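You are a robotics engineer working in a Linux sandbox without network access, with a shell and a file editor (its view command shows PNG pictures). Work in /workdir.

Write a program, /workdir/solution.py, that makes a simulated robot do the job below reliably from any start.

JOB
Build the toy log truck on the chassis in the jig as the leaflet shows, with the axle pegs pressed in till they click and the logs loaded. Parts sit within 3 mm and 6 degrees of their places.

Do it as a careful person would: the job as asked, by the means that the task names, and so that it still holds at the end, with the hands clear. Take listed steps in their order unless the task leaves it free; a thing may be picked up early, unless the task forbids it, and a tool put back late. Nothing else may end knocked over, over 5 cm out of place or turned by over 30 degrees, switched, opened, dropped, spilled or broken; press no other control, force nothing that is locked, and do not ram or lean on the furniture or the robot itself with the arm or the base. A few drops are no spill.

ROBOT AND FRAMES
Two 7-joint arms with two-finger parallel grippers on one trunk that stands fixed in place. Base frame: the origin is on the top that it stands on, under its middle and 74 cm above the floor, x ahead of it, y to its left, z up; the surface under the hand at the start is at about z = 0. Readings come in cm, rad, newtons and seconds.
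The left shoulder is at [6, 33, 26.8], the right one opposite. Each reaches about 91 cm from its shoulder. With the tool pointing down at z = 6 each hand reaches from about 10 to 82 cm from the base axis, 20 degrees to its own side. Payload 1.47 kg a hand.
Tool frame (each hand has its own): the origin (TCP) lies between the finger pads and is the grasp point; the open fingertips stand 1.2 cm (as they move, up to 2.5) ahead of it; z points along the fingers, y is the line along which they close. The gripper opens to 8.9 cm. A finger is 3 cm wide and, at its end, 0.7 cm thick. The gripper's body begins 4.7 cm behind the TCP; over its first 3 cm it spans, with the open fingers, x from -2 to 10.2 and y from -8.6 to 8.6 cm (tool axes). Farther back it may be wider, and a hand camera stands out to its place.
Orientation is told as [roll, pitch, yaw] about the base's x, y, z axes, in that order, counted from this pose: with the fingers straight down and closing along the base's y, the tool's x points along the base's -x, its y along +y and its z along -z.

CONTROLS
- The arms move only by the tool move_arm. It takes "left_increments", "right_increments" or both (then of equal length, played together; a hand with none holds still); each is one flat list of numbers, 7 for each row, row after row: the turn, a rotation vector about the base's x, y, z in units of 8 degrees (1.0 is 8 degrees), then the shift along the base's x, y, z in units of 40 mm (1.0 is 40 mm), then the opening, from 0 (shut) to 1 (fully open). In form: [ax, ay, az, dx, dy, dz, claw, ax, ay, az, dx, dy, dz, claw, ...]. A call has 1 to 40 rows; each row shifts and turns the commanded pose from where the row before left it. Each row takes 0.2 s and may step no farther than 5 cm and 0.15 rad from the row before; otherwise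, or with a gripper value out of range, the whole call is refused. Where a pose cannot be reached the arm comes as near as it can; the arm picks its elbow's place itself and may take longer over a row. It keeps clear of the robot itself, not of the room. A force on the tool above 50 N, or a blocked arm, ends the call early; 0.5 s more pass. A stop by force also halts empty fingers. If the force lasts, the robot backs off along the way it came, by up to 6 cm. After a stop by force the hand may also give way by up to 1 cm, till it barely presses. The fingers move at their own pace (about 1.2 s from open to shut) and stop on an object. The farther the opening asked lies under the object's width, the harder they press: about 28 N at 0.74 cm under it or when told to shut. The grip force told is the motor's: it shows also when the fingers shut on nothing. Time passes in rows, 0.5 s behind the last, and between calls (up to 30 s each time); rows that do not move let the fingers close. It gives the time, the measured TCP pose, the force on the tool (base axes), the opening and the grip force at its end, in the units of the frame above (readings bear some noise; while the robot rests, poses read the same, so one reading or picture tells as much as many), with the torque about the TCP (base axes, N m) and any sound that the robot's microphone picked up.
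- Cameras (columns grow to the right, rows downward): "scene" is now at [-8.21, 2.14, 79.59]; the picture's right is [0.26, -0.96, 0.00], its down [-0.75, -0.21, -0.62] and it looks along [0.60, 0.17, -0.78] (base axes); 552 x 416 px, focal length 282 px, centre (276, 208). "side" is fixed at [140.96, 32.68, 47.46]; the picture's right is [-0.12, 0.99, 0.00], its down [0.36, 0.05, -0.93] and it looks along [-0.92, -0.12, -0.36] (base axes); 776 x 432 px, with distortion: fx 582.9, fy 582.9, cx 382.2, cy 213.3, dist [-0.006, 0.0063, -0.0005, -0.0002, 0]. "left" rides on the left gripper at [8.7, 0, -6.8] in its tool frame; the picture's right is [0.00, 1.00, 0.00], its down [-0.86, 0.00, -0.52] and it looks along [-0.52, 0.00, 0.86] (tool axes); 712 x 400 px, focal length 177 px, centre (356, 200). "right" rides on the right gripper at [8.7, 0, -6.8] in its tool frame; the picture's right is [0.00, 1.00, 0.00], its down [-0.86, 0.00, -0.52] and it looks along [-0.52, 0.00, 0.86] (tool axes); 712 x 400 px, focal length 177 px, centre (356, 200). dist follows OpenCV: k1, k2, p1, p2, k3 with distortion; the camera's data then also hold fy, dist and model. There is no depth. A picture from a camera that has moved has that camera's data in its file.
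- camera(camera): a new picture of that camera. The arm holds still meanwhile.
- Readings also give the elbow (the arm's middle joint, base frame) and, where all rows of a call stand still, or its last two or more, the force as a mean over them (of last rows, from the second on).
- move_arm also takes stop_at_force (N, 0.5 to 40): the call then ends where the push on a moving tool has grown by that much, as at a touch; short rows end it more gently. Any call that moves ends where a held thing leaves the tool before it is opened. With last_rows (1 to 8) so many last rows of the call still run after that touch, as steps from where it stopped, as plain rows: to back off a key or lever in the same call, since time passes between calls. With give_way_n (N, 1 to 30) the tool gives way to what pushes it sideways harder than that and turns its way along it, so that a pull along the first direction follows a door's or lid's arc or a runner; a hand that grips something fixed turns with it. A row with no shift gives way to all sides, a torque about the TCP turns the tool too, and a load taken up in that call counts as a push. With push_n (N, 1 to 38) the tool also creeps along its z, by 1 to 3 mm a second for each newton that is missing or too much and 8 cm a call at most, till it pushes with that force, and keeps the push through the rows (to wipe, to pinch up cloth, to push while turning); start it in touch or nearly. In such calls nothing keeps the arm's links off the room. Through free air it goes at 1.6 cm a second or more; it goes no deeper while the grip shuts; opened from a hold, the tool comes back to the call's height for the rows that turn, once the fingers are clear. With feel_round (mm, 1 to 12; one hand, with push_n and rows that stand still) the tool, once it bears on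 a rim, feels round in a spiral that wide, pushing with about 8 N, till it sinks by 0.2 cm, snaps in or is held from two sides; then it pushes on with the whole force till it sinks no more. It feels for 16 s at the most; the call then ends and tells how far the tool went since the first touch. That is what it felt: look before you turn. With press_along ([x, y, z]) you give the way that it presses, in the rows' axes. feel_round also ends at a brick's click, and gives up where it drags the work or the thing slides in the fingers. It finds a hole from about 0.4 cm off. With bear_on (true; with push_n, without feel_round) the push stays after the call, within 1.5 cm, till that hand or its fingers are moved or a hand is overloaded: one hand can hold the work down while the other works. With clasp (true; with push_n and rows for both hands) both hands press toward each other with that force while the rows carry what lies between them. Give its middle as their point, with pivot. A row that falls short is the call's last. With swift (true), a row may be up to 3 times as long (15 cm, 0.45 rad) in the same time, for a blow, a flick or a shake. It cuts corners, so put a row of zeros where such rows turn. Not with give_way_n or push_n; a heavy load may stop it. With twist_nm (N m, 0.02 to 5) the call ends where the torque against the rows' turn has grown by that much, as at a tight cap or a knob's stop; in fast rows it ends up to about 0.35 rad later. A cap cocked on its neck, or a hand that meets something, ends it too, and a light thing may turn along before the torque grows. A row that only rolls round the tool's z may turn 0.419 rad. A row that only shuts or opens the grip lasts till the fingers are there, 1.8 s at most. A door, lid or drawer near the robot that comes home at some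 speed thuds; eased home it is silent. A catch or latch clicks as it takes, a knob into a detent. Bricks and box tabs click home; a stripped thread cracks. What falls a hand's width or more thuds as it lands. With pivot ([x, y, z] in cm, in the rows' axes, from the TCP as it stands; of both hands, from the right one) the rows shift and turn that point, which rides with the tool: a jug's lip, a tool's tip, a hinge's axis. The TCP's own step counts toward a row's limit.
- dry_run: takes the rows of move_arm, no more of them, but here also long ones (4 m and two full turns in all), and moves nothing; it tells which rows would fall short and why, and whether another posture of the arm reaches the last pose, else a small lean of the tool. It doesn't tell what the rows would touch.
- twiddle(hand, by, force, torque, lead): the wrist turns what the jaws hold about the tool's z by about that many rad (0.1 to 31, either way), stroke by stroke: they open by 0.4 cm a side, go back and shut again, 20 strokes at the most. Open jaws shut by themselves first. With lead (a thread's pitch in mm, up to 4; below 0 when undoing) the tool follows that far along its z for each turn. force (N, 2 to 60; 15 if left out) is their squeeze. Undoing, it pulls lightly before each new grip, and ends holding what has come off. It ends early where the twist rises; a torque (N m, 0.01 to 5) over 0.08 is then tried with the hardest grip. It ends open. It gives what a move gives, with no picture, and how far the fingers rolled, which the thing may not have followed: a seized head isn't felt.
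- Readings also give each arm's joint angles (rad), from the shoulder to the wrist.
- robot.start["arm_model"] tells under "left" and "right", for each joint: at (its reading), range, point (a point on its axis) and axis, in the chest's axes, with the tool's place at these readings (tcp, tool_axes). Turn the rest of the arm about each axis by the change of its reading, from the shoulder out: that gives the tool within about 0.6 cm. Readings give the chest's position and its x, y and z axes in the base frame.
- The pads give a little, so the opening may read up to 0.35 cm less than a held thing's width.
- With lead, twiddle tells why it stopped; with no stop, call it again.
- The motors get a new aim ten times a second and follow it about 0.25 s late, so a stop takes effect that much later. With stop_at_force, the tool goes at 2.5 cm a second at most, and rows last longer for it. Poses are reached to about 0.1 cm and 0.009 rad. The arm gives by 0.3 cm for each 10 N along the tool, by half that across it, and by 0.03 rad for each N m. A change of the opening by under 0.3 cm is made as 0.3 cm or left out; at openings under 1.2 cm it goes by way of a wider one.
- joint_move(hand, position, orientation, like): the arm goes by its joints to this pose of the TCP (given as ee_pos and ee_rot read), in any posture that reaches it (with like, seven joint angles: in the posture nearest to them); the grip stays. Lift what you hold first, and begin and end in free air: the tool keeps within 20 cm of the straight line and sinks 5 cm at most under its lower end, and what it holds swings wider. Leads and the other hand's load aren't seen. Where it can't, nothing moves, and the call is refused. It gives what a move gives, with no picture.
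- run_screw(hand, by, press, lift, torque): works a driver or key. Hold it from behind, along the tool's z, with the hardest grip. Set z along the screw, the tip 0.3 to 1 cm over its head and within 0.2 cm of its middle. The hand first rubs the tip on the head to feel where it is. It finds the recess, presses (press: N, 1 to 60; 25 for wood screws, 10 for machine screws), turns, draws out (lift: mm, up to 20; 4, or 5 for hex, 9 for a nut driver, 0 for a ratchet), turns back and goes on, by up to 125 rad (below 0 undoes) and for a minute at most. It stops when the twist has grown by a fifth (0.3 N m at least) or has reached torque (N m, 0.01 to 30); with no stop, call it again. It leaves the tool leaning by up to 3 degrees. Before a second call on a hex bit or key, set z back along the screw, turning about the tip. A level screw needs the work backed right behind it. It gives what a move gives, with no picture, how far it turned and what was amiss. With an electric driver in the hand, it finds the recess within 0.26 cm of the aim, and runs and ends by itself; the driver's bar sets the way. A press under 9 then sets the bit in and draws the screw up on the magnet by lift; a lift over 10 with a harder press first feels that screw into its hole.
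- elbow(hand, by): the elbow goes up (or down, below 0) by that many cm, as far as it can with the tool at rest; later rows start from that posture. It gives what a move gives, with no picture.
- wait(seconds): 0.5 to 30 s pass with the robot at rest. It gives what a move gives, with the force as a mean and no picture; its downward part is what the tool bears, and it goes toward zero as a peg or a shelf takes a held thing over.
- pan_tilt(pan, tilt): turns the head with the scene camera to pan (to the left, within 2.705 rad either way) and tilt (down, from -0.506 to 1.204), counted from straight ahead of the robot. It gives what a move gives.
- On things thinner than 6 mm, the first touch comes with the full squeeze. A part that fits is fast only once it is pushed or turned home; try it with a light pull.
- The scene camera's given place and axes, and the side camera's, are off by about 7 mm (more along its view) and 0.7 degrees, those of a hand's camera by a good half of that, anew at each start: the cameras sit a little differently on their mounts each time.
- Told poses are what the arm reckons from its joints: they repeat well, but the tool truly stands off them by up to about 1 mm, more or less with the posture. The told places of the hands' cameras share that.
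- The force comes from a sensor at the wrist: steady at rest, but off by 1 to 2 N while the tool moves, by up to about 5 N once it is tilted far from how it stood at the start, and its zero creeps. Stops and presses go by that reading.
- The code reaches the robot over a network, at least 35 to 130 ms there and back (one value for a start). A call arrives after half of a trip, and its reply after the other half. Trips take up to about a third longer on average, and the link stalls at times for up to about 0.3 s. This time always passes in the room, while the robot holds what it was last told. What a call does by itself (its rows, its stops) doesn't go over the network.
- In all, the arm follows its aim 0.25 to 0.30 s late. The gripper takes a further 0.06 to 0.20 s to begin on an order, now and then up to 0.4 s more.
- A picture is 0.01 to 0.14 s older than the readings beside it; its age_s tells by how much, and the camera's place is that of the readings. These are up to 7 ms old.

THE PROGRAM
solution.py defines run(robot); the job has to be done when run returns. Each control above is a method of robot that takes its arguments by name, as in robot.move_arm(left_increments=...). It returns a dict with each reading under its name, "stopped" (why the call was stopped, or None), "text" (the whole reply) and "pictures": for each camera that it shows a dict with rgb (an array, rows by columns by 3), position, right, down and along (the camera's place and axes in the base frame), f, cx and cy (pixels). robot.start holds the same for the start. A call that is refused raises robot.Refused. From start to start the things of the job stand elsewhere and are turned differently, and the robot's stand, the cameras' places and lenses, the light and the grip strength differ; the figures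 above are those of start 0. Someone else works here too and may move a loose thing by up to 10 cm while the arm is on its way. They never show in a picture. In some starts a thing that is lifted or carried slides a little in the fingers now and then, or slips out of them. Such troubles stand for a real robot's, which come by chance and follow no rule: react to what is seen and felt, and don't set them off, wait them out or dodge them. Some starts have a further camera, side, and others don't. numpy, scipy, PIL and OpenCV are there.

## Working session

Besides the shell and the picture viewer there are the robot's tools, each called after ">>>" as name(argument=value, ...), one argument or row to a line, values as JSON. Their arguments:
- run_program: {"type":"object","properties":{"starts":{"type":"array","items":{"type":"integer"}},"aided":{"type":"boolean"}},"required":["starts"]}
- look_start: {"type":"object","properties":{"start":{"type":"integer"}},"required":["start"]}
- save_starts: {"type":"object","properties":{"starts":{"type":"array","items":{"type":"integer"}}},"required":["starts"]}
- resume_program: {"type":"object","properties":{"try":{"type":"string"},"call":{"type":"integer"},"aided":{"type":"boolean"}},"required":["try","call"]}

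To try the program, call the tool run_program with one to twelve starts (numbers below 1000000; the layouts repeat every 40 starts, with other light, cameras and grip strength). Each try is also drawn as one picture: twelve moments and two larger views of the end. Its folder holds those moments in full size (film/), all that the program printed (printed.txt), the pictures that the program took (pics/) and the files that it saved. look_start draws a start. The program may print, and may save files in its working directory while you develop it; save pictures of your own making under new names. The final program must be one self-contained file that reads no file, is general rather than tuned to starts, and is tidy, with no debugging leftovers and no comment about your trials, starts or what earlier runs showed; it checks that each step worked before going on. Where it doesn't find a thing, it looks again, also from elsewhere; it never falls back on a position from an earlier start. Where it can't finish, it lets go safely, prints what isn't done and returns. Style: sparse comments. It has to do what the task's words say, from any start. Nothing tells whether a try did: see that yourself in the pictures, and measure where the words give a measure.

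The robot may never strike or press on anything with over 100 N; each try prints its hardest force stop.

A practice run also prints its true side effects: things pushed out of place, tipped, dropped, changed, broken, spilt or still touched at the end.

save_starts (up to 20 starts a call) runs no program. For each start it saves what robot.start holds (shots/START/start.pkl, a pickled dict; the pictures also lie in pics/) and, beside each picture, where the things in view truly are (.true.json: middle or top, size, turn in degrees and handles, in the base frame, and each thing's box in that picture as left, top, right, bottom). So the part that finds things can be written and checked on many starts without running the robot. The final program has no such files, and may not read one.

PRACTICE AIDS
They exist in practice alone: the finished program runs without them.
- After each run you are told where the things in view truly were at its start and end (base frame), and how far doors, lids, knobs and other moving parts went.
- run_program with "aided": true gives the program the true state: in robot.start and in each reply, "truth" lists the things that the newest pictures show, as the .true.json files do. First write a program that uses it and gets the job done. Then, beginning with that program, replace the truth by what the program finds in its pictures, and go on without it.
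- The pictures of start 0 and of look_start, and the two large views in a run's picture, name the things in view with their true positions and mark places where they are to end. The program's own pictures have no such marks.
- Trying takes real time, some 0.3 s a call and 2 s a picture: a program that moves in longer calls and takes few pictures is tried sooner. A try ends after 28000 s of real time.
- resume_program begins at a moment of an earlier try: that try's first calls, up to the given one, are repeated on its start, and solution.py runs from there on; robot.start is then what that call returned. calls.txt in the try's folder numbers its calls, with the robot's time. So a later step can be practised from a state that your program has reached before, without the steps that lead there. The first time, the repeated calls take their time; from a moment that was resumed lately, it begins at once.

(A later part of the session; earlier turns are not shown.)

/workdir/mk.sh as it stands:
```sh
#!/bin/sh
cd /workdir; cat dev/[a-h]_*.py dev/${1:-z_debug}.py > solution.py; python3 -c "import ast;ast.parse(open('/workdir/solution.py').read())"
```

>>> run_program(
  starts=[224,225,226,227,228,229,230,231,232,233,234,235],
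)

```text
start 224: the program ran to its end; ended at 694 s after 440 calls; force stops 0; side effects: none; picture: runs/025_start224/film.png
truly, at the start (base frame, cm): log truck cab middle [78.5, -1.8, 4.3], turned -10.0 degrees; walnut truck wheel middle [59.7, 1.7, 3.9], turned 45.0 degrees; walnut truck wheel middle [34.4, 27.3, 3.9], turned -135.0 degrees; walnut truck wheel middle [54.1, -3.9, 3.9], turned 45.0 degrees; walnut truck wheel middle [28.6, 21.5, 3.9], turned 45.0 degrees; red stake middle [65.1, -3.5, 4.3], turned 135.0 degrees; red stake middle [61.2, -7.4, 4.3], turned 135.0 degrees; red stake middle [69.0, -7.4, 4.3], turned 135.0 degrees; red stake middle [65.1, -11.3, 4.3], turned 135.0 degrees; oak toy log middle [24.1, 27.5, 2.5], turned 135.0 degrees; oak toy log middle [20.2, 31.4, 2.5], turned 135.0 degrees; oak toy log middle [32.2, 39.9, 2.5], turned 135.0 degrees; headed axle peg middle [67.8, 10.0, 3.2], turned -135.0 degrees; headed axle peg middle [42.5, 35.3, 3.2], turned -138.0 degrees; headed axle peg middle [64.3, 6.4, 3.2], turned -135.0 degrees; headed axle peg middle [39.0, 31.7, 3.2], turned 47.0 degrees
truly, at the end (base frame, cm): log truck cab middle [51.4, 18.8, 8.1], turned 135.0 degrees; walnut truck wheel middle [54.9, 15.9, 3.9], turned -135.0 degrees; walnut truck wheel middle [48.5, 22.4, 3.9], turned -135.0 degrees; walnut truck wheel middle [45.9, 6.9, 3.9], turned 45.0 degrees; walnut truck wheel middle [39.4, 13.3, 3.9], turned 45.0 degrees; red stake middle [44.1, 15.9, 6.8], turned 165.0 degrees; red stake middle [38.4, 10.3, 6.8], turned 105.0 degrees; red stake middle [48.5, 11.6, 6.8], turned 165.0 degrees; red stake middle [42.8, 6.0, 6.8], turned 150.0 degrees; oak toy log middle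 [42.5, 11.9, 6.3], turned -45.0 degrees; oak toy log middle [43.4, 11.0, 8.1], turned -45.0 degrees; oak toy log middle [44.4, 10.1, 6.3], turned 135.0 degrees; headed axle peg middle [54.6, 16.2, 3.9], turned -135.0 degrees; headed axle peg middle [48.8, 22.0, 3.9], turned -134.0 degrees; headed axle peg middle [45.6, 7.2, 3.9], turned -135.0 degrees; headed axle peg middle [39.7, 13.0, 3.9], turned 45.0 degrees
The truck is built.

start 225: the program ran to its end; ended at 552 s after 402 calls; force stops 0; side effects: none; picture: runs/025_start225/film.png
truly, at the start (base frame, cm): log truck cab middle [50.3, -20.4, 4.3], turned -112.0 degrees; walnut truck wheel middle [59.7, -5.4, 3.9], turned 45.0 degrees; walnut truck wheel middle [34.3, 20.1, 3.9], turned 45.0 degrees; walnut truck wheel middle [54.0, -11.0, 3.9], turned 45.0 degrees; walnut truck wheel middle [28.6, 14.4, 3.9], turned 45.0 degrees; red stake middle [65.1, -10.6, 4.3], turned 135.0 degrees; red stake middle [61.2, -14.5, 4.3], turned 135.0 degrees; red stake middle [68.9, -14.5, 4.3], turned 135.0 degrees; red stake middle [65.0, -18.4, 4.3], turned 135.0 degrees; oak toy log middle [24.1, 20.5, 2.5], turned 135.0 degrees; oak toy log middle [20.2, 24.3, 2.5], turned 135.0 degrees; oak toy log middle [32.2, 32.8, 2.5], turned 135.0 degrees; headed axle peg middle [67.8, 2.9, 3.2], turned -136.0 degrees; headed axle peg middle [42.5, 28.2, 3.2], turned -135.0 degrees; headed axle peg middle [64.2, -0.6, 3.2], turned -136.0 degrees; headed axle peg middle [39.0, 24.6, 3.2], turned -135.0 degrees
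truly, at the end (base frame, cm): log truck cab middle [51.4, 11.7, 8.1], turned 135.0 degrees; walnut truck wheel middle [54.9, 8.8, 3.9], turned -135.0 degrees; walnut truck wheel middle [48.5, 15.3, 3.9], turned -136.0 degrees; walnut truck wheel middle [45.9, -0.2, 3.9], turned 45.0 degrees; walnut truck wheel middle [39.4, 6.3, 3.9], turned 45.0 degrees; red stake middle [44.2, 8.8, 6.8], turned 150.0 degrees; red stake middle [38.5, 3.2, 6.8], turned 120.0 degrees; red stake middle [48.5, 4.6, 6.8], turned 180.0 degrees; red stake middle [42.8, -1.1, 6.8], turned 90.0 degrees; oak toy log middle [42.6, 4.7, 6.3], turned 135.0 degrees; oak toy log middle [43.6, 3.9, 8.1], turned -45.0 degrees; oak toy log middle [44.4, 3.0, 6.3], turned 135.0 degrees; headed axle peg middle [54.6, 9.2, 3.9], turned -135.0 degrees; headed axle peg middle [48.8, 15.0, 3.9], turned -135.0 degrees; headed axle peg middle [45.6, 0.1, 3.9], turned -135.0 degrees; headed axle peg middle [39.7, 5.9, 3.9], turned -135.0 degrees
The truck is built.

start 226: the program ran to its end; ended at 526 s after 390 calls; force stops 0; side effects: none; picture: runs/025_start226/film.png
truly, at the start (base frame, cm): log truck cab middle [87.0, 9.2, 4.3], turned 98.0 degrees; walnut truck wheel middle [66.8, 8.8, 3.9], turned 45.0 degrees; walnut truck wheel middle [41.3, 34.2, 3.9], turned 45.0 degrees; walnut truck wheel middle [61.1, 3.1, 3.9], turned 45.0 degrees; walnut truck wheel middle [35.7, 28.6, 3.9], turned 45.0 degrees; red stake middle [72.1, 3.5, 4.3], turned 135.0 degrees; red stake middle [68.2, -0.4, 4.3], turned 135.0 degrees; red stake middle [76.0, -0.4, 4.3], turned 135.0 degrees; red stake middle [72.1, -4.3, 4.3], turned 135.0 degrees; oak toy log middle [31.2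, 34.6, 2.5], turned 135.0 degrees; oak toy log middle [27.3, 38.5, 2.5], turned 135.0 degrees; oak toy log middle [39.3, 47.0, 2.5], turned 135.0 degrees; headed axle peg middle [74.9, 17.0, 3.2], turned -136.0 degrees; headed axle peg middle [49.6, 42.3, 3.2], turned -135.0 degrees; headed axle peg middle [71.3, 13.5, 3.2], turned -136.0 degrees; headed axle peg middle [46.1, 38.8, 3.2], turned -135.0 degrees
truly, at the end (base frame, cm): log truck cab middle [58.4, 25.8, 8.1], turned 135.0 degrees; walnut truck wheel middle [62.0, 23.0, 3.9], turned -135.0 degrees; walnut truck wheel middle [55.5, 29.4, 3.9], turned -135.0 degrees; walnut truck wheel middle [52.9, 13.9, 3.9], turned 45.0 degrees; walnut truck wheel middle [46.5, 20.4, 3.9], turned 45.0 degrees; red stake middle [51.2, 23.0, 6.8], turned 165.0 degrees; red stake middle [45.6, 17.3, 6.8], turned 165.0 degrees; red stake middle [55.5, 18.7, 6.8], turned -165.0 degrees; red stake middle [49.8, 13.0, 6.8], turned 151.0 degrees; oak toy log middle [51.4, 17.1, 6.3], turned 135.0 degrees; oak toy log middle [49.6, 19.0, 6.3], turned 135.0 degrees; oak toy log middle [50.4, 18.0, 8.1], turned 135.0 degrees; headed axle peg middle [61.7, 23.3, 3.9], turned -135.0 degrees; headed axle peg middle [55.8, 29.1, 3.9], turned -135.0 degrees; headed axle peg middle [52.6, 14.2, 3.9], turned -134.0 degrees; headed axle peg middle [46.8, 20.1, 3.9], turned -135.0 degrees
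The truck is built.

start 227: the program ran to its end; ended at 612 s after 435 calls; force stops 0; side effects: none; picture: runs/025_start227/film.png
truly, at the start (base frame, cm): log truck cab middle [64.2, -27.0, 4.0], turned 102.0 degrees; walnut truck wheel middle [59.7, -5.4, 3.9], turned 45.0 degrees; walnut truck wheel middle [34.3, 20.1, 3.9], turned 45.0 degrees; walnut truck wheel middle [54.0, -11.0, 3.9], turned 45.0 degrees; walnut truck wheel middle [28.6, 14.4, 3.9], turned 45.0 degrees; red stake middle [65.1, -10.6, 4.3], turned 135.0 degrees; red stake middle [61.2, -14.5, 4.3], turned 135.0 degrees; red stake middle [68.9, -14.5, 4.3], turned 135.0 degrees; red stake middle [65.0, -18.4, 4.3], turned 135.0 degrees; oak toy log middle [24.1, 20.5, 2.5], turned 135.0 degrees; oak toy log middle [20.2, 24.3, 2.5], turned 135.0 degrees; oak toy log middle [32.2, 32.8, 2.5], turned 135.0 degrees; headed axle peg middle [67.8, 2.9, 3.2], turned -136.0 degrees; headed axle peg middle [42.5, 28.2, 3.2], turned -135.0 degrees; headed axle peg middle [64.2, -0.6, 3.2], turned -136.0 degrees; headed axle peg middle [39.0, 24.6, 3.2], turned -135.0 degrees
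truly, at the end (base frame, cm): log truck cab middle [51.3, 11.7, 8.1], turned 136.0 degrees; walnut truck wheel middle [54.9, 8.9, 3.9], turned -135.0 degrees; walnut truck wheel middle [48.5, 15.3, 3.9], turned -137.0 degrees; walnut truck wheel middle [45.8, -0.2, 3.9], turned 45.0 degrees; walnut truck wheel middle [39.4, 6.2, 3.9], turned 45.0 degrees; red stake middle [44.1, 8.8, 6.8], turned 150.0 degrees; red stake middle [38.5, 3.2, 6.8], turned 120.0 degrees; red stake middle [48.5, 4.5, 6.8], turned -180.0 degrees; red stake middle [42.8, -1.2, 6.8], turned 90.0 degrees; oak toy log middle [42.6, 4.7, 6.3], turned 135.0 degrees; oak toy log middle [43.6, 3.8, 8.0], turned -45.0 degrees; oak toy log middle [44.5, 2.8, 6.3], turned 135.0 degrees; headed axle peg middle [54.6, 9.1, 3.9], turned -135.0 degrees; headed axle peg middle [48.8, 14.9, 3.9], turned -135.0 degrees; headed axle peg middle [45.6, 0.0, 3.9], turned -134.0 degrees; headed axle peg middle [39.7, 5.9, 3.9], turned -135.0 degrees
The truck is built.

start 228: the program ran to its end; ended at 586 s after 423 calls; force stops 0; side effects: none; picture: runs/025_start228/film.png
truly, at the start (base frame, cm): log truck cab middle [85.0, 8.7, 4.3], turned -155.0 degrees; walnut truck wheel middle [66.8, 8.8, 3.9], turned 45.0 degrees; walnut truck wheel middle [41.3, 34.2, 3.9], turned 45.0 degrees; walnut truck wheel middle [61.1, 3.1, 3.9], turned 45.0 degrees; walnut truck wheel middle [35.7, 28.6, 3.9], turned 45.0 degrees; red stake middle [72.1, 3.5, 4.3], turned 135.0 degrees; red stake middle [68.2, -0.4, 4.3], turned 135.0 degrees; red stake middle [76.0, -0.4, 4.3], turned 135.0 degrees; red stake middle [72.1, -4.3, 4.3], turned 135.0 degrees; oak toy log middle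 [31.2, 34.6, 2.5], turned 135.0 degrees; oak toy log middle [27.3, 38.5, 2.5], turned 135.0 degrees; oak toy log middle [39.3, 47.0, 2.5], turned 135.0 degrees; headed axle peg middle [74.9, 17.0, 3.2], turned -136.0 degrees; headed axle peg middle [49.6, 42.3, 3.2], turned -135.0 degrees; headed axle peg middle [71.3, 13.5, 3.2], turned -136.0 degrees; headed axle peg middle [46.1, 38.8, 3.2], turned -135.0 degrees
truly, at the end (base frame, cm): log truck cab middle [58.4, 25.9, 8.1], turned 135.0 degrees; walnut truck wheel middle [62.0, 23.0, 3.9], turned -135.0 degrees; walnut truck wheel middle [55.6, 29.4, 3.9], turned -135.0 degrees; walnut truck wheel middle [52.9, 13.9, 3.9], turned 45.0 degrees; walnut truck wheel middle [46.5, 20.4, 3.9], turned 45.0 degrees; red stake middle [51.3, 23.0, 6.8], turned 166.0 degrees; red stake middle [45.6, 17.4, 6.8], turned 165.0 degrees; red stake middle [55.6, 18.7, 6.8], turned -165.0 degrees; red stake middle [49.9, 13.0, 6.8], turned 150.0 degrees; oak toy log middle [51.5, 17.0, 6.3], turned 135.0 degrees; oak toy log middle [49.6, 19.0, 6.3], turned 135.0 degrees; oak toy log middle [50.6, 18.0, 8.0], turned 135.0 degrees; headed axle peg middle [61.7, 23.3, 3.9], turned -135.0 degrees; headed axle peg middle [55.8, 29.1, 3.9], turned -135.0 degrees; headed axle peg middle [52.6, 14.3, 3.9], turned -135.0 degrees; headed axle peg middle [46.8, 20.1, 3.9], turned -135.0 degrees
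The truck is built.

start 229: the program ran to its end; ended at 613 s after 393 calls; force stops 0; side effects: none; picture: runs/025_start229/film.png
truly, at the start (base frame, cm): log truck cab middle [62.6, -2.4, 4.3], turned 8.0 degrees; walnut truck wheel middle [66.8, 15.9, 3.9], turned 45.0 degrees; walnut truck wheel middle [41.3, 41.3, 3.9], turned 45.0 degrees; walnut truck wheel middle [61.1, 10.2, 3.9], turned 45.0 degrees; walnut truck wheel middle [35.7, 35.7, 3.9], turned 45.0 degrees; red stake middle [72.1, 10.6, 4.3], turned 135.0 degrees; red stake middle [68.2, 6.7, 4.3], turned 135.0 degrees; red stake middle [76.0, 6.7, 4.3], turned 135.0 degrees; red stake middle [72.1, 2.8, 4.3], turned 135.0 degrees; oak toy log middle [31.2, 41.7, 2.5], turned 135.0 degrees; oak toy log middle [27.3, 45.6, 2.5], turned 135.0 degrees; oak toy log middle [39.3, 54.0, 2.5], turned 135.0 degrees; headed axle peg middle [74.9, 24.1, 3.2], turned -136.0 degrees; headed axle peg middle [49.6, 49.4, 3.2], turned -135.0 degrees; headed axle peg middle [71.3, 20.6, 3.2], turned -136.0 degrees; headed axle peg middle [46.1, 45.9, 3.2], turned -135.0 degrees
truly, at the end (base frame, cm): log truck cab middle [62.6, -2.4, 4.3], turned 8.0 degrees; walnut truck wheel middle [62.0, 30.0, 3.9], turned -135.0 degrees; walnut truck wheel middle [55.6, 36.6, 3.9], turned -135.0 degrees; walnut truck wheel middle [53.0, 20.9, 3.9], turned 45.0 degrees; walnut truck wheel middle [45.7, 28.3, 3.7], turned -13.0 degrees; red stake middle [72.2, 10.6, 4.3], turned 135.0 degrees; red stake middle [68.3, 6.7, 4.3], turned 135.0 degrees; red stake middle [76.1, 6.7, 4.3], turned 135.0 degrees; red stake middle [72.2, 2.8, 4.3], turned 135.0 degrees; oak toy log middle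 [31.2, 41.6, 2.5], turned 135.0 degrees; oak toy log middle [27.3, 45.5, 2.5], turned 135.0 degrees; oak toy log middle [39.3, 54.0, 2.5], turned 135.0 degrees; headed axle peg middle [61.8, 30.3, 3.9], turned -134.0 degrees; headed axle peg middle [49.6, 49.4, 3.2], turned -134.0 degrees; headed axle peg middle [52.7, 21.3, 3.9], turned -134.0 degrees; headed axle peg middle [45.5, 28.4, 3.4], turned -62.0 degrees
Setback: the peg did not click
Setback: the peg could not be taken where it lay
Setback: the peg could not be taken where it lay
Setback: the peg could not be taken where it lay
Setback: the peg could not be taken where it lay
Setback: the peg could not be taken where it lay
Setback: the peg could not be taken where it lay
Not in place: 1 x wheel, 2 x peg, 4 x stake, 3 x log, 1 x cab

start 230: the program ran to its end; ended at 577 s after 428 calls; force stops 0; side effects: none; picture: runs/025_start230/film.png
truly, at the start (base frame, cm): log truck cab middle [88.9, 19.1, 3.7], turned 127.0 degrees; walnut truck wheel middle [66.8, 15.9, 3.9], turned 45.0 degrees; walnut truck wheel middle [41.3, 41.3, 3.9], turned 45.0 degrees; walnut truck wheel middle [61.1, 10.2, 3.9], turned 45.0 degrees; walnut truck wheel middle [35.7, 35.7, 3.9], turned 45.0 degrees; red stake middle [72.1, 10.6, 4.3], turned 135.0 degrees; red stake middle [68.2, 6.7, 4.3], turned 135.0 degrees; red stake middle [76.0, 6.7, 4.3], turned 135.0 degrees; red stake middle [72.1, 2.8, 4.3], turned 135.0 degrees; oak toy log middle [31.2, 41.7, 2.5], turned 135.0 degrees; oak toy log middle [27.3, 45.6, 2.5], turned 135.0 degrees; oak toy log middle [39.3, 54.0, 2.5], turned 135.0 degrees; headed axle peg middle [74.9, 24.1, 3.2], turned -136.0 degrees; headed axle peg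 middle [49.6, 49.4, 3.2], turned -135.0 degrees; headed axle peg middle [71.3, 20.6, 3.2], turned -136.0 degrees; headed axle peg middle [46.1, 45.9, 3.2], turned -135.0 degrees
truly, at the end (base frame, cm): log truck cab middle [58.4, 33.0, 8.1], turned 135.0 degrees; walnut truck wheel middle [62.0, 30.1, 3.9], turned -134.0 degrees; walnut truck wheel middle [55.5, 36.5, 3.9], turned -135.0 degrees; walnut truck wheel middle [52.9, 21.0, 3.9], turned 45.0 degrees; walnut truck wheel middle [46.5, 27.5, 3.9], turned 45.0 degrees; red stake middle [51.3, 30.1, 6.8], turned 165.0 degrees; red stake middle [45.6, 24.4, 6.8], turned 150.0 degrees; red stake middle [55.6, 25.9, 6.8], turned 150.0 degrees; red stake middle [50.0, 20.1, 6.8], turned 164.0 degrees; oak toy log middle [51.6, 24.2, 6.3], turned 136.0 degrees; oak toy log middle [49.6, 26.0, 6.3], turned 135.0 degrees; oak toy log middle [50.6, 25.2, 8.1], turned 136.0 degrees; headed axle peg middle [61.7, 30.4, 3.9], turned -135.0 degrees; headed axle peg middle [55.9, 36.2, 3.9], turned -134.0 degrees; headed axle peg middle [52.7, 21.4, 3.9], turned -134.0 degrees; headed axle peg middle [46.8, 27.2, 3.9], turned -134.0 degrees
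The truck is built.

start 231: the program ran to its end; ended at 674 s after 467 calls; force stops 0; side effects: none; picture: runs/025_start231/film.png
truly, at the start (base frame, cm): log truck cab middle [70.4, 24.6, 4.3], turned 170.0 degrees; walnut truck wheel middle [66.8, 8.8, 3.9], turned 45.0 degrees; walnut truck wheel middle [41.3, 34.2, 3.9], turned 45.0 degrees; walnut truck wheel middle [61.1, 3.1, 3.9], turned 45.0 degrees; walnut truck wheel middle [35.7, 28.6, 3.9], turned 45.0 degrees; red stake middle [72.1, 3.5, 4.3], turned 135.0 degrees; red stake middle [68.2, -0.4, 4.3], turned 135.0 degrees; red stake middle [76.0, -0.4, 4.3], turned 135.0 degrees; red stake middle [72.1, -4.3, 4.3], turned 135.0 degrees; oak toy log middle [31.2, 34.6, 2.5], turned 135.0 degrees; oak toy log middle [27.3, 38.5, 2.5], turned 135.0 degrees; oak toy log middle [39.3, 47.0, 2.5], turned 135.0 degrees; headed axle peg middle [74.9, 17.0, 3.2], turned -136.0 degrees; headed axle peg middle [49.6, 42.3, 3.2], turned -135.0 degrees; headed axle peg middle [71.3, 13.5, 3.2], turned -136.0 degrees; headed axle peg middle [46.1, 38.8, 3.2], turned -135.0 degrees
truly, at the end (base frame, cm): log truck cab middle [58.4, 25.8, 8.1], turned 135.0 degrees; walnut truck wheel middle [62.0, 23.0, 3.9], turned 45.0 degrees; walnut truck wheel middle [55.5, 29.4, 3.9], turned -135.0 degrees; walnut truck wheel middle [52.9, 13.9, 3.9], turned 45.0 degrees; walnut truck wheel middle [46.5, 20.4, 3.9], turned 46.0 degrees; red stake middle [51.2, 22.9, 6.8], turned 165.0 degrees; red stake middle [45.5, 17.3, 6.8], turned 166.0 degrees; red stake middle [55.6, 18.7, 6.8], turned -165.0 degrees; red stake middle [49.9, 13.0, 6.8], turned 150.0 degrees; oak toy log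 middle [51.4, 17.1, 6.3], turned 135.0 degrees; oak toy log middle [49.7, 19.0, 6.3], turned 135.0 degrees; oak toy log middle [50.6, 18.1, 8.1], turned 135.0 degrees; headed axle peg middle [61.7, 23.3, 3.9], turned -135.0 degrees; headed axle peg middle [55.8, 29.1, 3.9], turned -134.0 degrees; headed axle peg middle [52.6, 14.2, 3.9], turned -134.0 degrees; headed axle peg middle [46.8, 20.0, 3.9], turned -135.0 degrees
Setback: the cab is not where it was
The truck is built.

start 232: the program ran to its end; ended at 611 s after 454 calls; force stops 0; side effects: none; picture: runs/025_start232/film.png
truly, at the start (base frame, cm): log truck cab middle [71.0, 24.8, 4.3], turned 88.0 degrees; walnut truck wheel middle [66.8, 8.8, 3.9], turned 45.0 degrees; walnut truck wheel middle [41.3, 34.2, 3.9], turned 45.0 degrees; walnut truck wheel middle [61.1, 3.1, 3.9], turned 45.0 degrees; walnut truck wheel middle [35.7, 28.6, 3.9], turned 45.0 degrees; red stake middle [72.1, 3.5, 4.3], turned 135.0 degrees; red stake middle [68.2, -0.4, 4.3], turned 135.0 degrees; red stake middle [76.0, -0.4, 4.3], turned 135.0 degrees; red stake middle [72.1, -4.3, 4.3], turned 135.0 degrees; oak toy log middle [31.2, 34.6, 2.5], turned 135.0 degrees; oak toy log middle [27.3, 38.5, 2.5], turned 135.0 degrees; oak toy log middle [39.3, 47.0, 2.5], turned 135.0 degrees; headed axle peg middle [74.9, 17.0, 3.2], turned -136.0 degrees; headed axle peg middle [49.6, 42.3, 3.2], turned -135.0 degrees; headed axle peg middle [71.3, 13.5, 3.2], turned -136.0 degrees; headed axle peg middle [46.1, 38.8, 3.2], turned -135.0 degrees
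truly, at the end (base frame, cm): log truck cab middle [58.4, 25.9, 8.1], turned 135.0 degrees; walnut truck wheel middle [62.0, 23.0, 3.9], turned -134.0 degrees; walnut truck wheel middle [55.5, 29.4, 3.9], turned -135.0 degrees; walnut truck wheel middle [52.9, 14.0, 3.9], turned 45.0 degrees; walnut truck wheel middle [46.5, 20.4, 3.9], turned 45.0 degrees; red stake middle [51.2, 23.0, 6.8], turned 165.0 degrees; red stake middle [45.6, 17.4, 6.8], turned 165.0 degrees; red stake middle [55.6, 18.7, 6.8], turned -165.0 degrees; red stake middle [49.9, 13.1, 6.8], turned 150.0 degrees; oak toy log middle [51.5, 17.2, 6.3], turned 135.0 degrees; oak toy log middle [49.6, 19.0, 6.3], turned 135.0 degrees; oak toy log middle [50.5, 18.0, 8.0], turned 135.0 degrees; headed axle peg middle [61.7, 23.3, 3.9], turned -135.0 degrees; headed axle peg middle [55.8, 29.1, 3.9], turned -135.0 degrees; headed axle peg middle [52.6, 14.3, 3.9], turned -135.0 degrees; headed axle peg middle [46.8, 20.1, 3.9], turned -135.0 degrees
The truck is built.

start 233: the program ran to its end; ended at 637 s after 487 calls; force stops 0; side effects: none; picture: runs/025_start233/film.png
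truly, at the start (base frame, cm): log truck cab middle [51.4, 8.0, 4.3], turned -94.0 degrees; walnut truck wheel middle [66.8, 15.9, 3.9], turned 45.0 degrees; walnut truck wheel middle [41.3, 41.3, 3.9], turned 45.0 degrees; walnut truck wheel middle [61.1, 10.2, 3.9], turned 45.0 degrees; walnut truck wheel middle [35.7, 35.7, 3.9], turned 45.0 degrees; red stake middle [72.1, 10.6, 4.3], turned 135.0 degrees; red stake middle [68.2, 6.7, 4.3], turned 135.0 degrees; red stake middle [76.0, 6.7, 4.3], turned 135.0 degrees; red stake middle [72.1, 2.8, 4.3], turned 135.0 degrees; oak toy log middle [31.2, 41.7, 2.5], turned 135.0 degrees; oak toy log middle [27.3, 45.6, 2.5], turned 135.0 degrees; oak toy log middle [39.3, 54.0, 2.5], turned 135.0 degrees; headed axle peg middle [74.9, 24.1, 3.2], turned -136.0 degrees; headed axle peg middle [49.6, 49.4, 3.2], turned -135.0 degrees; headed axle peg middle [71.3, 20.6, 3.2], turned -136.0 degrees; headed axle peg middle [46.1, 45.9, 3.2], turned -135.0 degrees
truly, at the end (base frame, cm): log truck cab middle [58.4, 32.9, 8.1], turned 135.0 degrees; walnut truck wheel middle [62.0, 30.1, 3.9], turned -135.0 degrees; walnut truck wheel middle [55.5, 36.5, 3.9], turned -135.0 degrees; walnut truck wheel middle [52.9, 21.0, 3.9], turned 45.0 degrees; walnut truck wheel middle [46.5, 27.5, 3.9], turned 45.0 degrees; red stake middle [51.2, 30.0, 6.8], turned 165.0 degrees; red stake middle [45.6, 24.4, 6.8], turned 150.0 degrees; red stake middle [55.6, 25.6, 6.8], turned 150.0 degrees; red stake middle [49.9, 20.1, 6.8], turned 165.0 degrees; oak toy log middle [51.6, 24.1, 6.3], turned 135.0 degrees; oak toy log middle [49.6, 26.1, 6.3], turned 135.0 degrees; oak toy log middle [50.6, 25.1, 8.0], turned 135.0 degrees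; headed axle peg middle [61.7, 30.3, 3.9], turned -135.0 degrees; headed axle peg middle [55.8, 36.2, 3.9], turned -135.0 degrees; headed axle peg middle [52.6, 21.3, 3.9], turned -134.0 degrees; headed axle peg middle [46.8, 27.1, 3.9], turned -135.0 degrees
The truck is built.

start 234: the program ran to its end; ended at 916 s after 581 calls; force stops 0; side effects: none; picture: runs/025_start234/film.png
truly, at the start (base frame, cm): log truck cab middle [87.7, 19.1, 3.6], turned 48.0 degrees; walnut truck wheel middle [66.8, 15.9, 3.9], turned 45.0 degrees; walnut truck wheel middle [41.3, 41.3, 3.9], turned 45.0 degrees; walnut truck wheel middle [61.1, 10.2, 3.9], turned 45.0 degrees; walnut truck wheel middle [35.7, 35.7, 3.9], turned 45.0 degrees; red stake middle [72.1, 10.6, 4.3], turned 135.0 degrees; red stake middle [68.2, 6.7, 4.3], turned 135.0 degrees; red stake middle [76.0, 6.7, 4.3], turned 135.0 degrees; red stake middle [72.1, 2.8, 4.3], turned 135.0 degrees; oak toy log middle [31.2, 41.7, 2.5], turned 135.0 degrees; oak toy log middle [27.3, 45.6, 2.5], turned 135.0 degrees; oak toy log middle [39.3, 54.0, 2.5], turned 135.0 degrees; headed axle peg middle [74.9, 24.1, 3.2], turned -136.0 degrees; headed axle peg middle [49.6, 49.4, 3.2], turned -135.0 degrees; headed axle peg middle [71.3, 20.6, 3.2], turned -136.0 degrees; headed axle peg middle [46.1, 45.9, 3.2], turned -135.0 degrees
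truly, at the end (base frame, cm): log truck cab middle [58.4, 32.9, 8.1], turned 135.0 degrees; walnut truck wheel middle [62.0, 30.1, 3.9], turned -135.0 degrees; walnut truck wheel middle [55.5, 36.5, 3.9], turned -135.0 degrees; walnut truck wheel middle [52.9, 21.0, 3.9], turned 45.0 degrees; walnut truck wheel middle [46.5, 27.5, 3.9], turned 45.0 degrees; red stake middle [51.2, 30.0, 6.8], turned 165.0 degrees; red stake middle [49.9, 20.1, 6.8], turned -18.0 degrees; red stake middle [55.6, 25.8, 6.8], turned 151.0 degrees; red stake middle [45.6, 24.4, 6.8], turned 135.0 degrees; oak toy log middle [51.5, 24.2, 6.3], turned 135.0 degrees; oak toy log middle [49.7, 25.9, 6.3], turned 135.0 degrees; oak toy log middle [50.6, 25.1, 8.1], turned 135.0 degrees; headed axle peg middle [61.7, 30.4, 3.9], turned -135.0 degrees; headed axle peg middle [55.9, 36.2, 3.9], turned -135.0 degrees; headed axle peg middle [52.6, 21.3, 3.9], turned -135.0 degrees; headed axle peg middle [46.8, 27.2, 3.9], turned -135.0 degrees
Setback: the cab did not stay where it was put
Setback: the cab slipped out of the fingers
Setback: the stake slipped out of the fingers
The truck is built.

start 235: the program ran to its end; ended at 552 s after 411 calls; force stops 0; side effects: none; picture: runs/025_start235/film.png
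truly, at the start (base frame, cm): log truck cab middle [82.6, 10.2, 4.3], turned 52.0 degrees; walnut truck wheel middle [66.8, 15.9, 3.9], turned 45.0 degrees; walnut truck wheel middle [41.3, 41.3, 3.9], turned 45.0 degrees; walnut truck wheel middle [61.1, 10.2, 3.9], turned 45.0 degrees; walnut truck wheel middle [35.7, 35.7, 3.9], turned 45.0 degrees; red stake middle [72.1, 10.6, 4.3], turned 135.0 degrees; red stake middle [68.2, 6.7, 4.3], turned 135.0 degrees; red stake middle [76.0, 6.7, 4.3], turned 135.0 degrees; red stake middle [72.1, 2.8, 4.3], turned 135.0 degrees; oak toy log middle [31.2, 41.7, 2.5], turned 135.0 degrees; oak toy log middle [27.3, 45.6, 2.5], turned 135.0 degrees; oak toy log middle [39.3, 54.0, 2.5], turned 135.0 degrees; headed axle peg middle [74.9, 24.1, 3.2], turned -136.0 degrees; headed axle peg middle [49.6, 49.4, 3.2], turned -135.0 degrees; headed axle peg middle [71.3, 20.6, 3.2], turned -136.0 degrees; headed axle peg middle [46.1, 45.9, 3.2], turned -135.0 degrees
truly, at the end (base frame, cm): log truck cab middle [58.4, 32.9, 8.1], turned 135.0 degrees; walnut truck wheel middle [62.1, 30.0, 3.9], turned -135.0 degrees; walnut truck wheel middle [55.5, 36.5, 3.9], turned -135.0 degrees; walnut truck wheel middle [52.9, 21.0, 3.9], turned 45.0 degrees; walnut truck wheel middle [46.5, 27.5, 3.9], turned 45.0 degrees; red stake middle [51.2, 30.0, 6.8], turned 165.0 degrees; red stake middle [45.6, 24.3, 6.8], turned 150.0 degrees; red stake middle [55.5, 25.7, 6.8], turned 150.0 degrees; red stake middle [49.9, 20.0, 6.8], turned 165.0 degrees; oak toy log middle [51.4, 24.2, 6.3], turned 135.0 degrees; oak toy log middle [49.6, 25.9, 6.3], turned 136.0 degrees; oak toy log middle [50.6, 25.1, 8.1], turned 135.0 degrees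; headed axle peg middle [61.8, 30.3, 3.9], turned -135.0 degrees; headed axle peg middle [55.8, 36.2, 3.9], turned -134.0 degrees; headed axle peg middle [52.6, 21.3, 3.9], turned -134.0 degrees; headed axle peg middle [46.8, 27.1, 3.9], turned -135.0 degrees
The truck is built.
```

View /workdir/runs/025_start229/film.png

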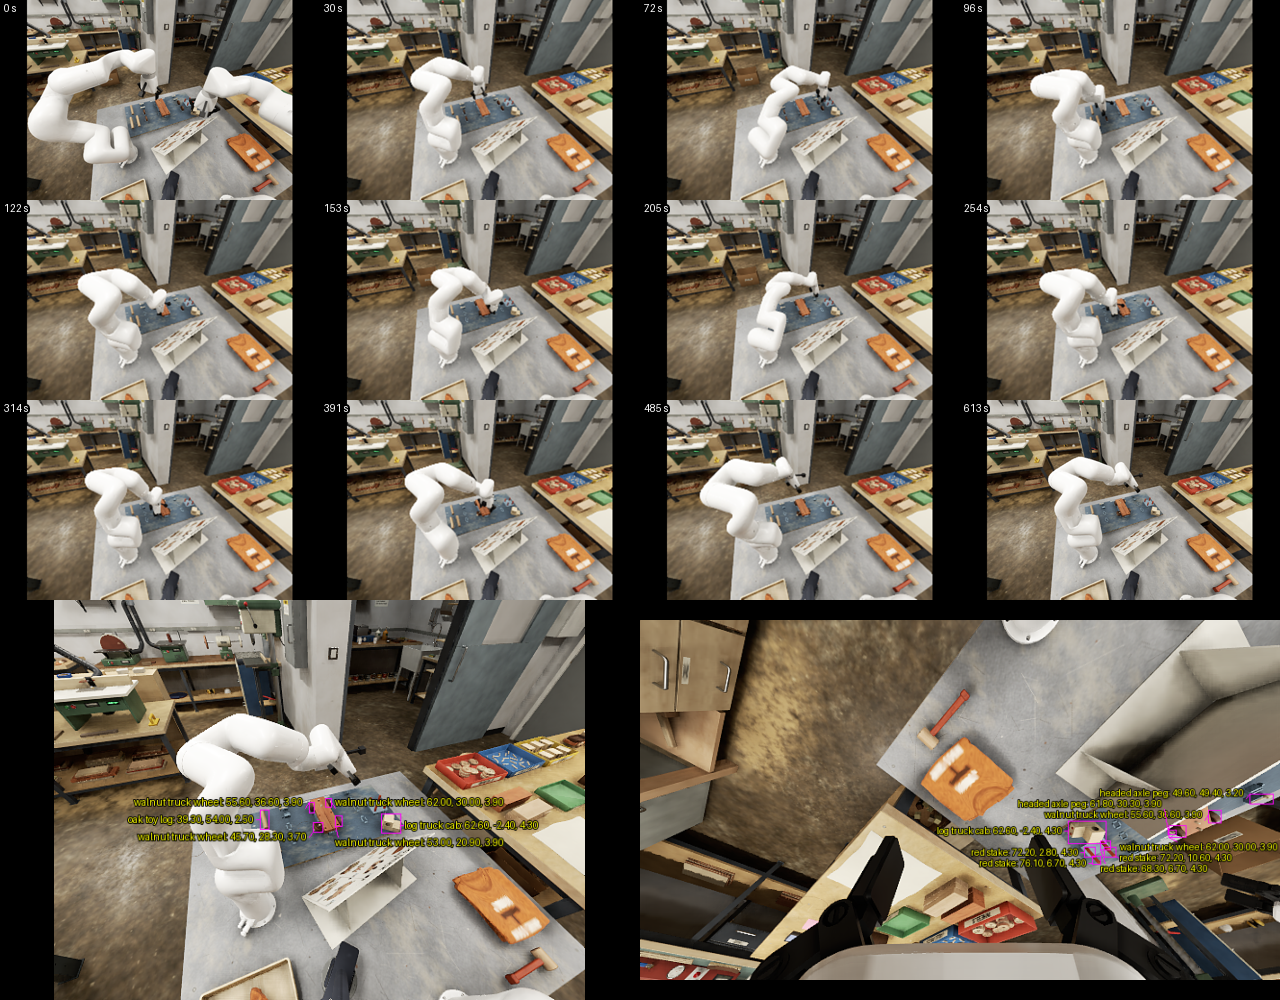

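```bash
cd /workdir && ls runs/025_start229 && ls runs/025_start229/pics | tr '\n' ' ' | head -c 3000; echo; sed -n 1,5p runs/025_start229/calls.txt; wc runs/025_start229/calls.txt; cat tmp/calls.py
```

```text
calls.txt
film
film.png
pics
printed.txt
solution.py
000_left.json 000_left.png 000_right.json 000_right.png 000_scene.json 000_scene.png 000_side.json 000_side.png 006_left.json 006_left.png 008_left.json 008_left.png 012_left.json 012_left.png 018_left.json 018_left.png 021_left.json 021_left.png 023_left.json 023_left.png 027_left.json 027_left.png 031_left.json 031_left.png 035_left.json 035_left.png 039_left.json 039_left.png 046_left.json 046_left.png 055_left.json 055_left.png 058_left.json 058_left.png 066_left.json 066_left.png 075_left.json 075_left.png 078_left.json 078_left.png 086_left.json 086_left.png 097_left.json 097_left.png 101_left.json 101_left.png 107_left.json 107_left.png 117_left.json 117_left.png 120_left.json 120_left.png 126_left.json 126_left.png 156_left.json 156_left.png 159_left.json 159_left.png 165_left.json 165_left.png 195_left.json 195_left.png 198_left.json 198_left.png 205_left.json 205_left.png 211_left.json 211_left.png 219_left.json 219_left.png 231_left.json 231_left.png 239_left.json 239_left.png 245_left.json 245_left.png 253_left.json 253_left.png 261_left.json 261_left.png 267_left.json 267_left.png 275_left.json 275_left.png 283_left.json 283_left.png 313_left.json 313_left.png 318_left.json 318_left.png 322_left.json 322_left.png 324_left.json 324_left.png 326_left.json 326_left.png 329_left.json 329_left.png 332_left.json 332_left.png 335_left.json 335_left.png 338_left.json 338_left.png 340_left.json 340_left.png 342_left.json 342_left.png 345_left.json 345_left.png 348_left.json 348_left.png 350_left.json 350_left.png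 353_left.json 353_left.png 355_left.json 355_left.png 357_left.json 357_left.png 360_left.json 360_left.png 363_left.json 363_left.png 365_left.json 365_left.png 369_left.json 369_left.png 373_left.json 373_left.png 376_left.json 376_left.png 378_left.json 378_left.png 380_left.json 380_left.png 383_left.json 383_left.png 388_left.json 388_left.png 391_left.json 391_left.png 393_left.json 393_left.png 395_left.json 395_left.png 398_left.json 398_left.png 401_left.json 401_left.png 404_left.json 404_left.png 406_left.json 406_left.png 408_left.json 408_left.png 411_left.json 411_left.png 416_left.json 416_left.png 419_left.json 419_left.png 421_left.json 421_left.png 423_left.json 423_left.png 426_left.json 426_left.png 429_left.json 429_left.png 432_left.json 432_left.png 434_left.json 434_left.png 436_left.json 436_left.png 
1 3.6 s move_arm
2 7.2 s joint_move
3 8.0 s move_arm
4 9.3 s move_arm
5 9.4 s camera
 393 1572 7932 runs/025_start229/calls.txt
"""python3 tmp/calls.py RUN A B: readings of some calls, in the jig's frame"""
exec(open('/workdir/tmp/replay.py').read())
import re
np.set_printoptions(precision=2,suppress=True,linewidth=200)
def jig_of(run):
    l=[l for l in open(f'/workdir/runs/{run}/notes.txt') if 'JIG' in l][0];p=eval(re.search(r'JIG (\[.*?\])',l)[1]);return pose(p,about(Z,45))
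def told(r): return pose(r['left_ee_pos'],Rotation.from_euler('xyz',r['left_ee_rot']).as_matrix()@DOWN)
if __name__=='__main__' and len(sys.argv)>3:
    run=sys.argv[1];log=rawlog(run);J=jig_of(run)
    for a,b in zip(sys.argv[2::2],sys.argv[3::2]):
      for i in range(int(a),int(b)+1):
        n,k,r=log[i]
        if 'left_ee_pos' not in r: print(i,n);continue
        T=inv(J)@told(r);rows=np.reshape(k.get('left_increments',[]),(-1,7))
        print(i,n[:4],len(rows),T[:3,3],'z',T[:3,2],'F',(np.array(r['left_force'])@J[:3,:3]).round(1),'M',np.array(r['left_wrist_torque'])@J[:3,:3],'w',r['left_width'],r['left_grasp_force'],'ask',rows[-1:,6]*8.88,(r['stopped'] or '')[:30],r.get('heard') or '')
def show(run,calls,mark,half=45,s=4):
    "crops of the hand pictures of some calls round a place (jig frame)"
    import re
    log=rawlog(run);J=jig_of(run);l=[l for l in open(f'/workdir/runs/{run}/notes.txt') if 'JIG' in l][0];cam=NOM.copy();cam[:3,3]=[float(x) for x in re.search(r'cam \[(.*?)\]',l)[1].split()];ims=[];T=None
    for i,(n,k,r) in enumerate(log):
        if 'left_ee_pos' in r and n!='camera': T=told(r)
        if i in calls and n=='camera':
            p=r['pictures']['left'];p={**p,'rgb':cv2.imdecode(p['rgb'],1)};v=View(p);v.eye=inv(J)@T@cam;c=v.project(np.array(mark,float))[0].round().astype(int)
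            c=np.clip(c,half,v.size-half);ims.append(draw(v,[],(*(c-half),*(c+half)),s,1))
    sheet(ims,len(ims))
```

```bash
cd /workdir && sed -n 225,315p runs/025_start229/calls.txt | awk '{printf "%s:%s:%s ",$1,$2,substr($4,1,3)}'; python3 - <<'EOF'
import cv2,numpy as np
ims=[]
for n in (205,211,219,231,239,245,253,261,267,275,283,313):
    im=cv2.imread(f'/workdir/runs/025_start229/pics/{n:03d}_left.png')[110:330,226:486]
    im=cv2.resize(im,None,fx=1.5,fy=1.5,interpolation=cv2.INTER_CUBIC);cv2.putText(im,str(n),(5,20),0,.7,(0,255,255),2);ims.append(im)
cv2.imwrite('/workdir/tmp/o.png',np.vstack([np.hstack(ims[i:i+4]) for i in (0,4,8)]))
EOF
```

```text
225:298.5:mov 226:299.4:mov 227:300.2:mov 228:301.3:mov 229:301.4:cam 230:303.1:mov 231:304.6:mov 232:305.4:mov 233:306.3:mov 234:307.3:mov 235:307.4:cam 236:308.4:mov 237:309.2:mov 238:310.9:mov 239:311.8:mov 240:312.6:mov 241:313.7:mov 242:313.8:cam 243:314.8:mov 244:315.6:mov 245:317.2:mov 246:318.1:mov 247:318.9:mov 248:319.8:mov 249:320.9:mov 250:321.0:cam 251:321.9:mov 252:323.6:mov 253:324.5:mov 254:325.3:mov 255:326.2:mov 256:327.1:mov 257:328.1:mov 258:329.3:mov 259:330.7:mov 260:334.2:mov 261:335.9:mov 262:336.8:mov 263:337.6:mov 264:338.5:mov 265:339.3:mov 266:340.2:mov 267:341.1:mov 268:341.9:mov 269:342.9:mov 270:343.7:mov 271:344.6:mov 272:346.0:mov 273:347.2:mov 274:348.9:mov 275:350.3:mov 276:351.1:mov 277:355.0:mov 278:355.1:cam 279:360.0:mov 280:360.9:mov 281:363.1:joi 282:365.4:mov 283:365.5:cam 284:369.6:mov 285:370.7:mov 286:370.8:cam 287:374.9:mov 288:375.0:cam 289:378.9:mov 290:379.1:cam 291:383.3:mov 292:384.6:mov 293:384.7:cam 294:386.4:mov 295:387.5:mov 296:387.6:cam 297:390.7:mov 298:390.8:cam 299:393.5:mov 300:394.6:mov 301:394.7:cam 302:396.6:mov 303:396.7:cam 304:399.8:mov 305:399.9:cam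 306:408.5:mov 307:409.5:mov 308:409.7:cam 309:411.4:mov 310:411.5:cam 311:414.6:mov 312:414.7:cam 313:418.7:mov 314:419.8:mov 315:419.9:cam 
```

View /workdir/tmp/o.png

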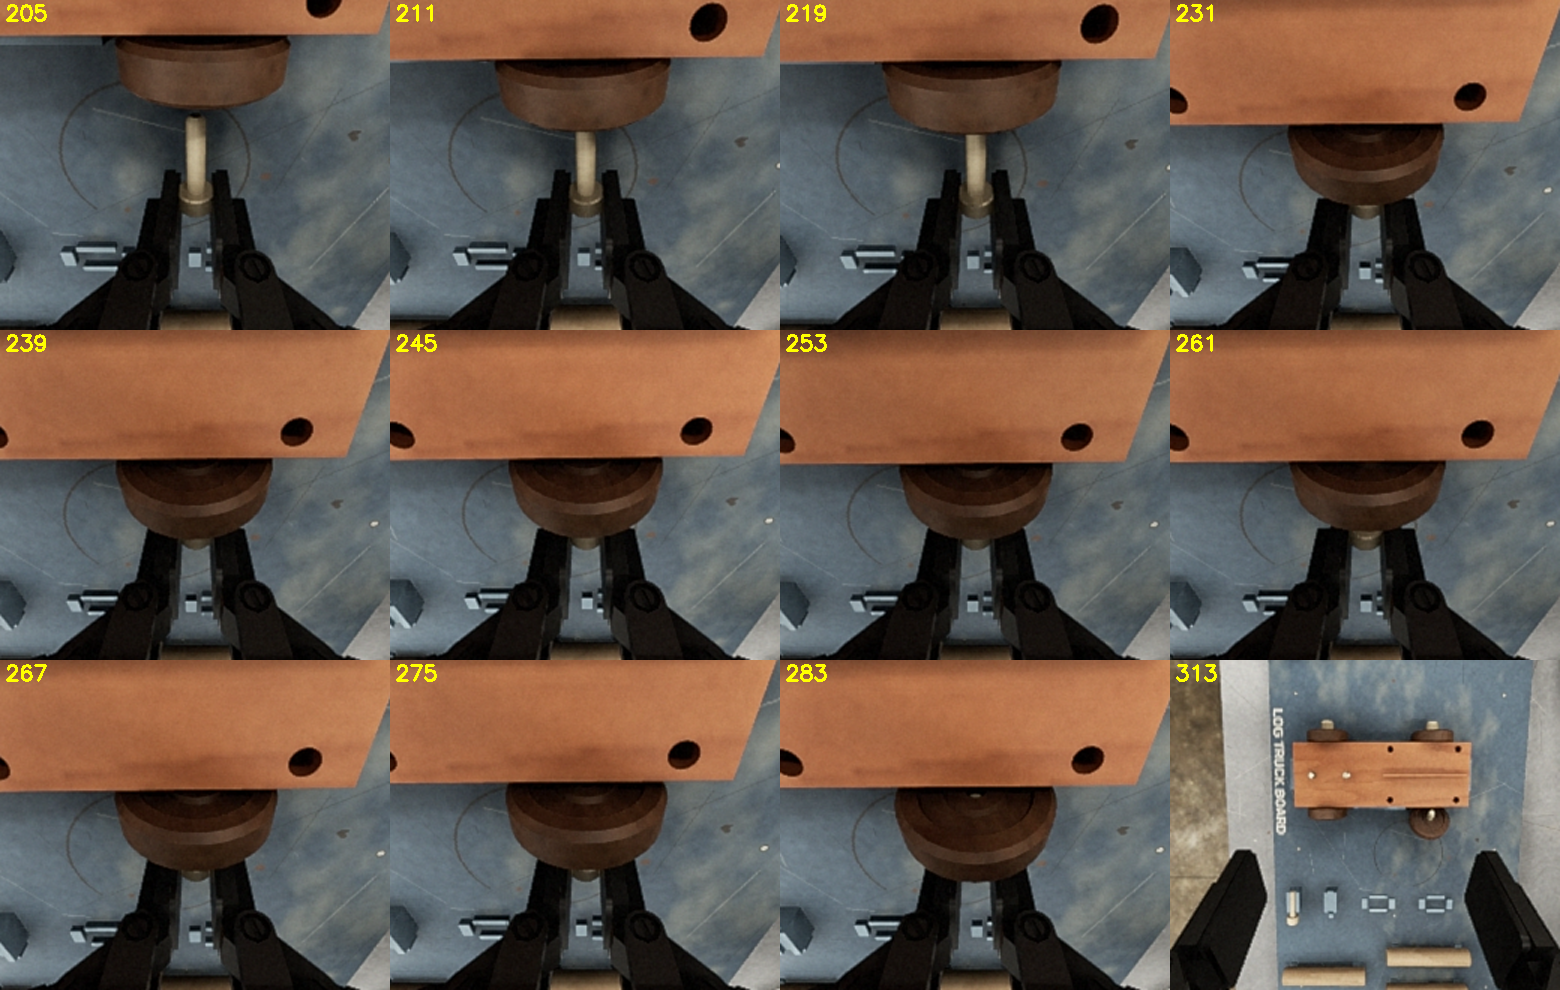

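```bash
cd /workdir && ./mk.sh && echo ok
```

```text
ok
```

>>> run_program(
  starts=[229],
  aided=true,
)

```text
start 229: the program ran to its end; ended at 1030 s after 649 calls; force stops 0; side effects: none; picture: runs/026_start229/film.png
truly, at the start (base frame, cm): log truck cab middle [62.6, -2.4, 4.3], turned 8.0 degrees; walnut truck wheel middle [66.8, 15.9, 3.9], turned 45.0 degrees; walnut truck wheel middle [41.3, 41.3, 3.9], turned 45.0 degrees; walnut truck wheel middle [61.1, 10.2, 3.9], turned 45.0 degrees; walnut truck wheel middle [35.7, 35.7, 3.9], turned 45.0 degrees; red stake middle [72.1, 10.6, 4.3], turned 135.0 degrees; red stake middle [68.2, 6.7, 4.3], turned 135.0 degrees; red stake middle [76.0, 6.7, 4.3], turned 135.0 degrees; red stake middle [72.1, 2.8, 4.3], turned 135.0 degrees; oak toy log middle [31.2, 41.7, 2.5], turned 135.0 degrees; oak toy log middle [27.3, 45.6, 2.5], turned 135.0 degrees; oak toy log middle [39.3, 54.0, 2.5], turned 135.0 degrees; headed axle peg middle [74.9, 24.1, 3.2], turned -136.0 degrees; headed axle peg middle [49.6, 49.4, 3.2], turned -135.0 degrees; headed axle peg middle [71.3, 20.6, 3.2], turned -136.0 degrees; headed axle peg middle [46.1, 45.9, 3.2], turned -135.0 degrees
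truly, at the end (base frame, cm): log truck cab middle [58.4, 33.0, 8.1], turned 135.0 degrees; walnut truck wheel middle [52.9, 21.0, 3.9], turned 45.0 degrees; walnut truck wheel middle [55.5, 36.5, 3.9], turned -135.0 degrees; walnut truck wheel middle [62.0, 30.1, 3.9], turned -135.0 degrees; walnut truck wheel middle [46.5, 27.5, 3.9], turned 45.0 degrees; red stake middle [49.9, 20.1, 6.8], turned -150.0 degrees; red stake middle [51.3, 30.1, 6.8], turned 165.0 degrees; red stake middle [55.6, 25.8, 6.8], turned 150.0 degrees; red stake middle [45.6, 24.4, 6.8], turned 180.0 degrees; oak toy log middle [51.5, 24.0, 6.3], turned 135.0 degrees; oak toy log middle [49.6, 26.1, 6.3], turned 135.0 degrees; oak toy log middle [50.6, 25.0, 8.0], turned 135.0 degrees; headed axle peg middle [61.7, 30.4, 3.9], turned -135.0 degrees; headed axle peg middle [55.9, 36.2, 3.9], turned -134.0 degrees; headed axle peg middle [52.7, 21.3, 3.9], turned -134.0 degrees; headed axle peg middle [46.8, 27.2, 3.9], turned -135.0 degrees
Setback: the wheel slipped out of the fingers
Setback: the wheel is not where it was
Setback: the wheel does not sit in its place
Setback: the stake slipped out of the fingers
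The truck is built.
```

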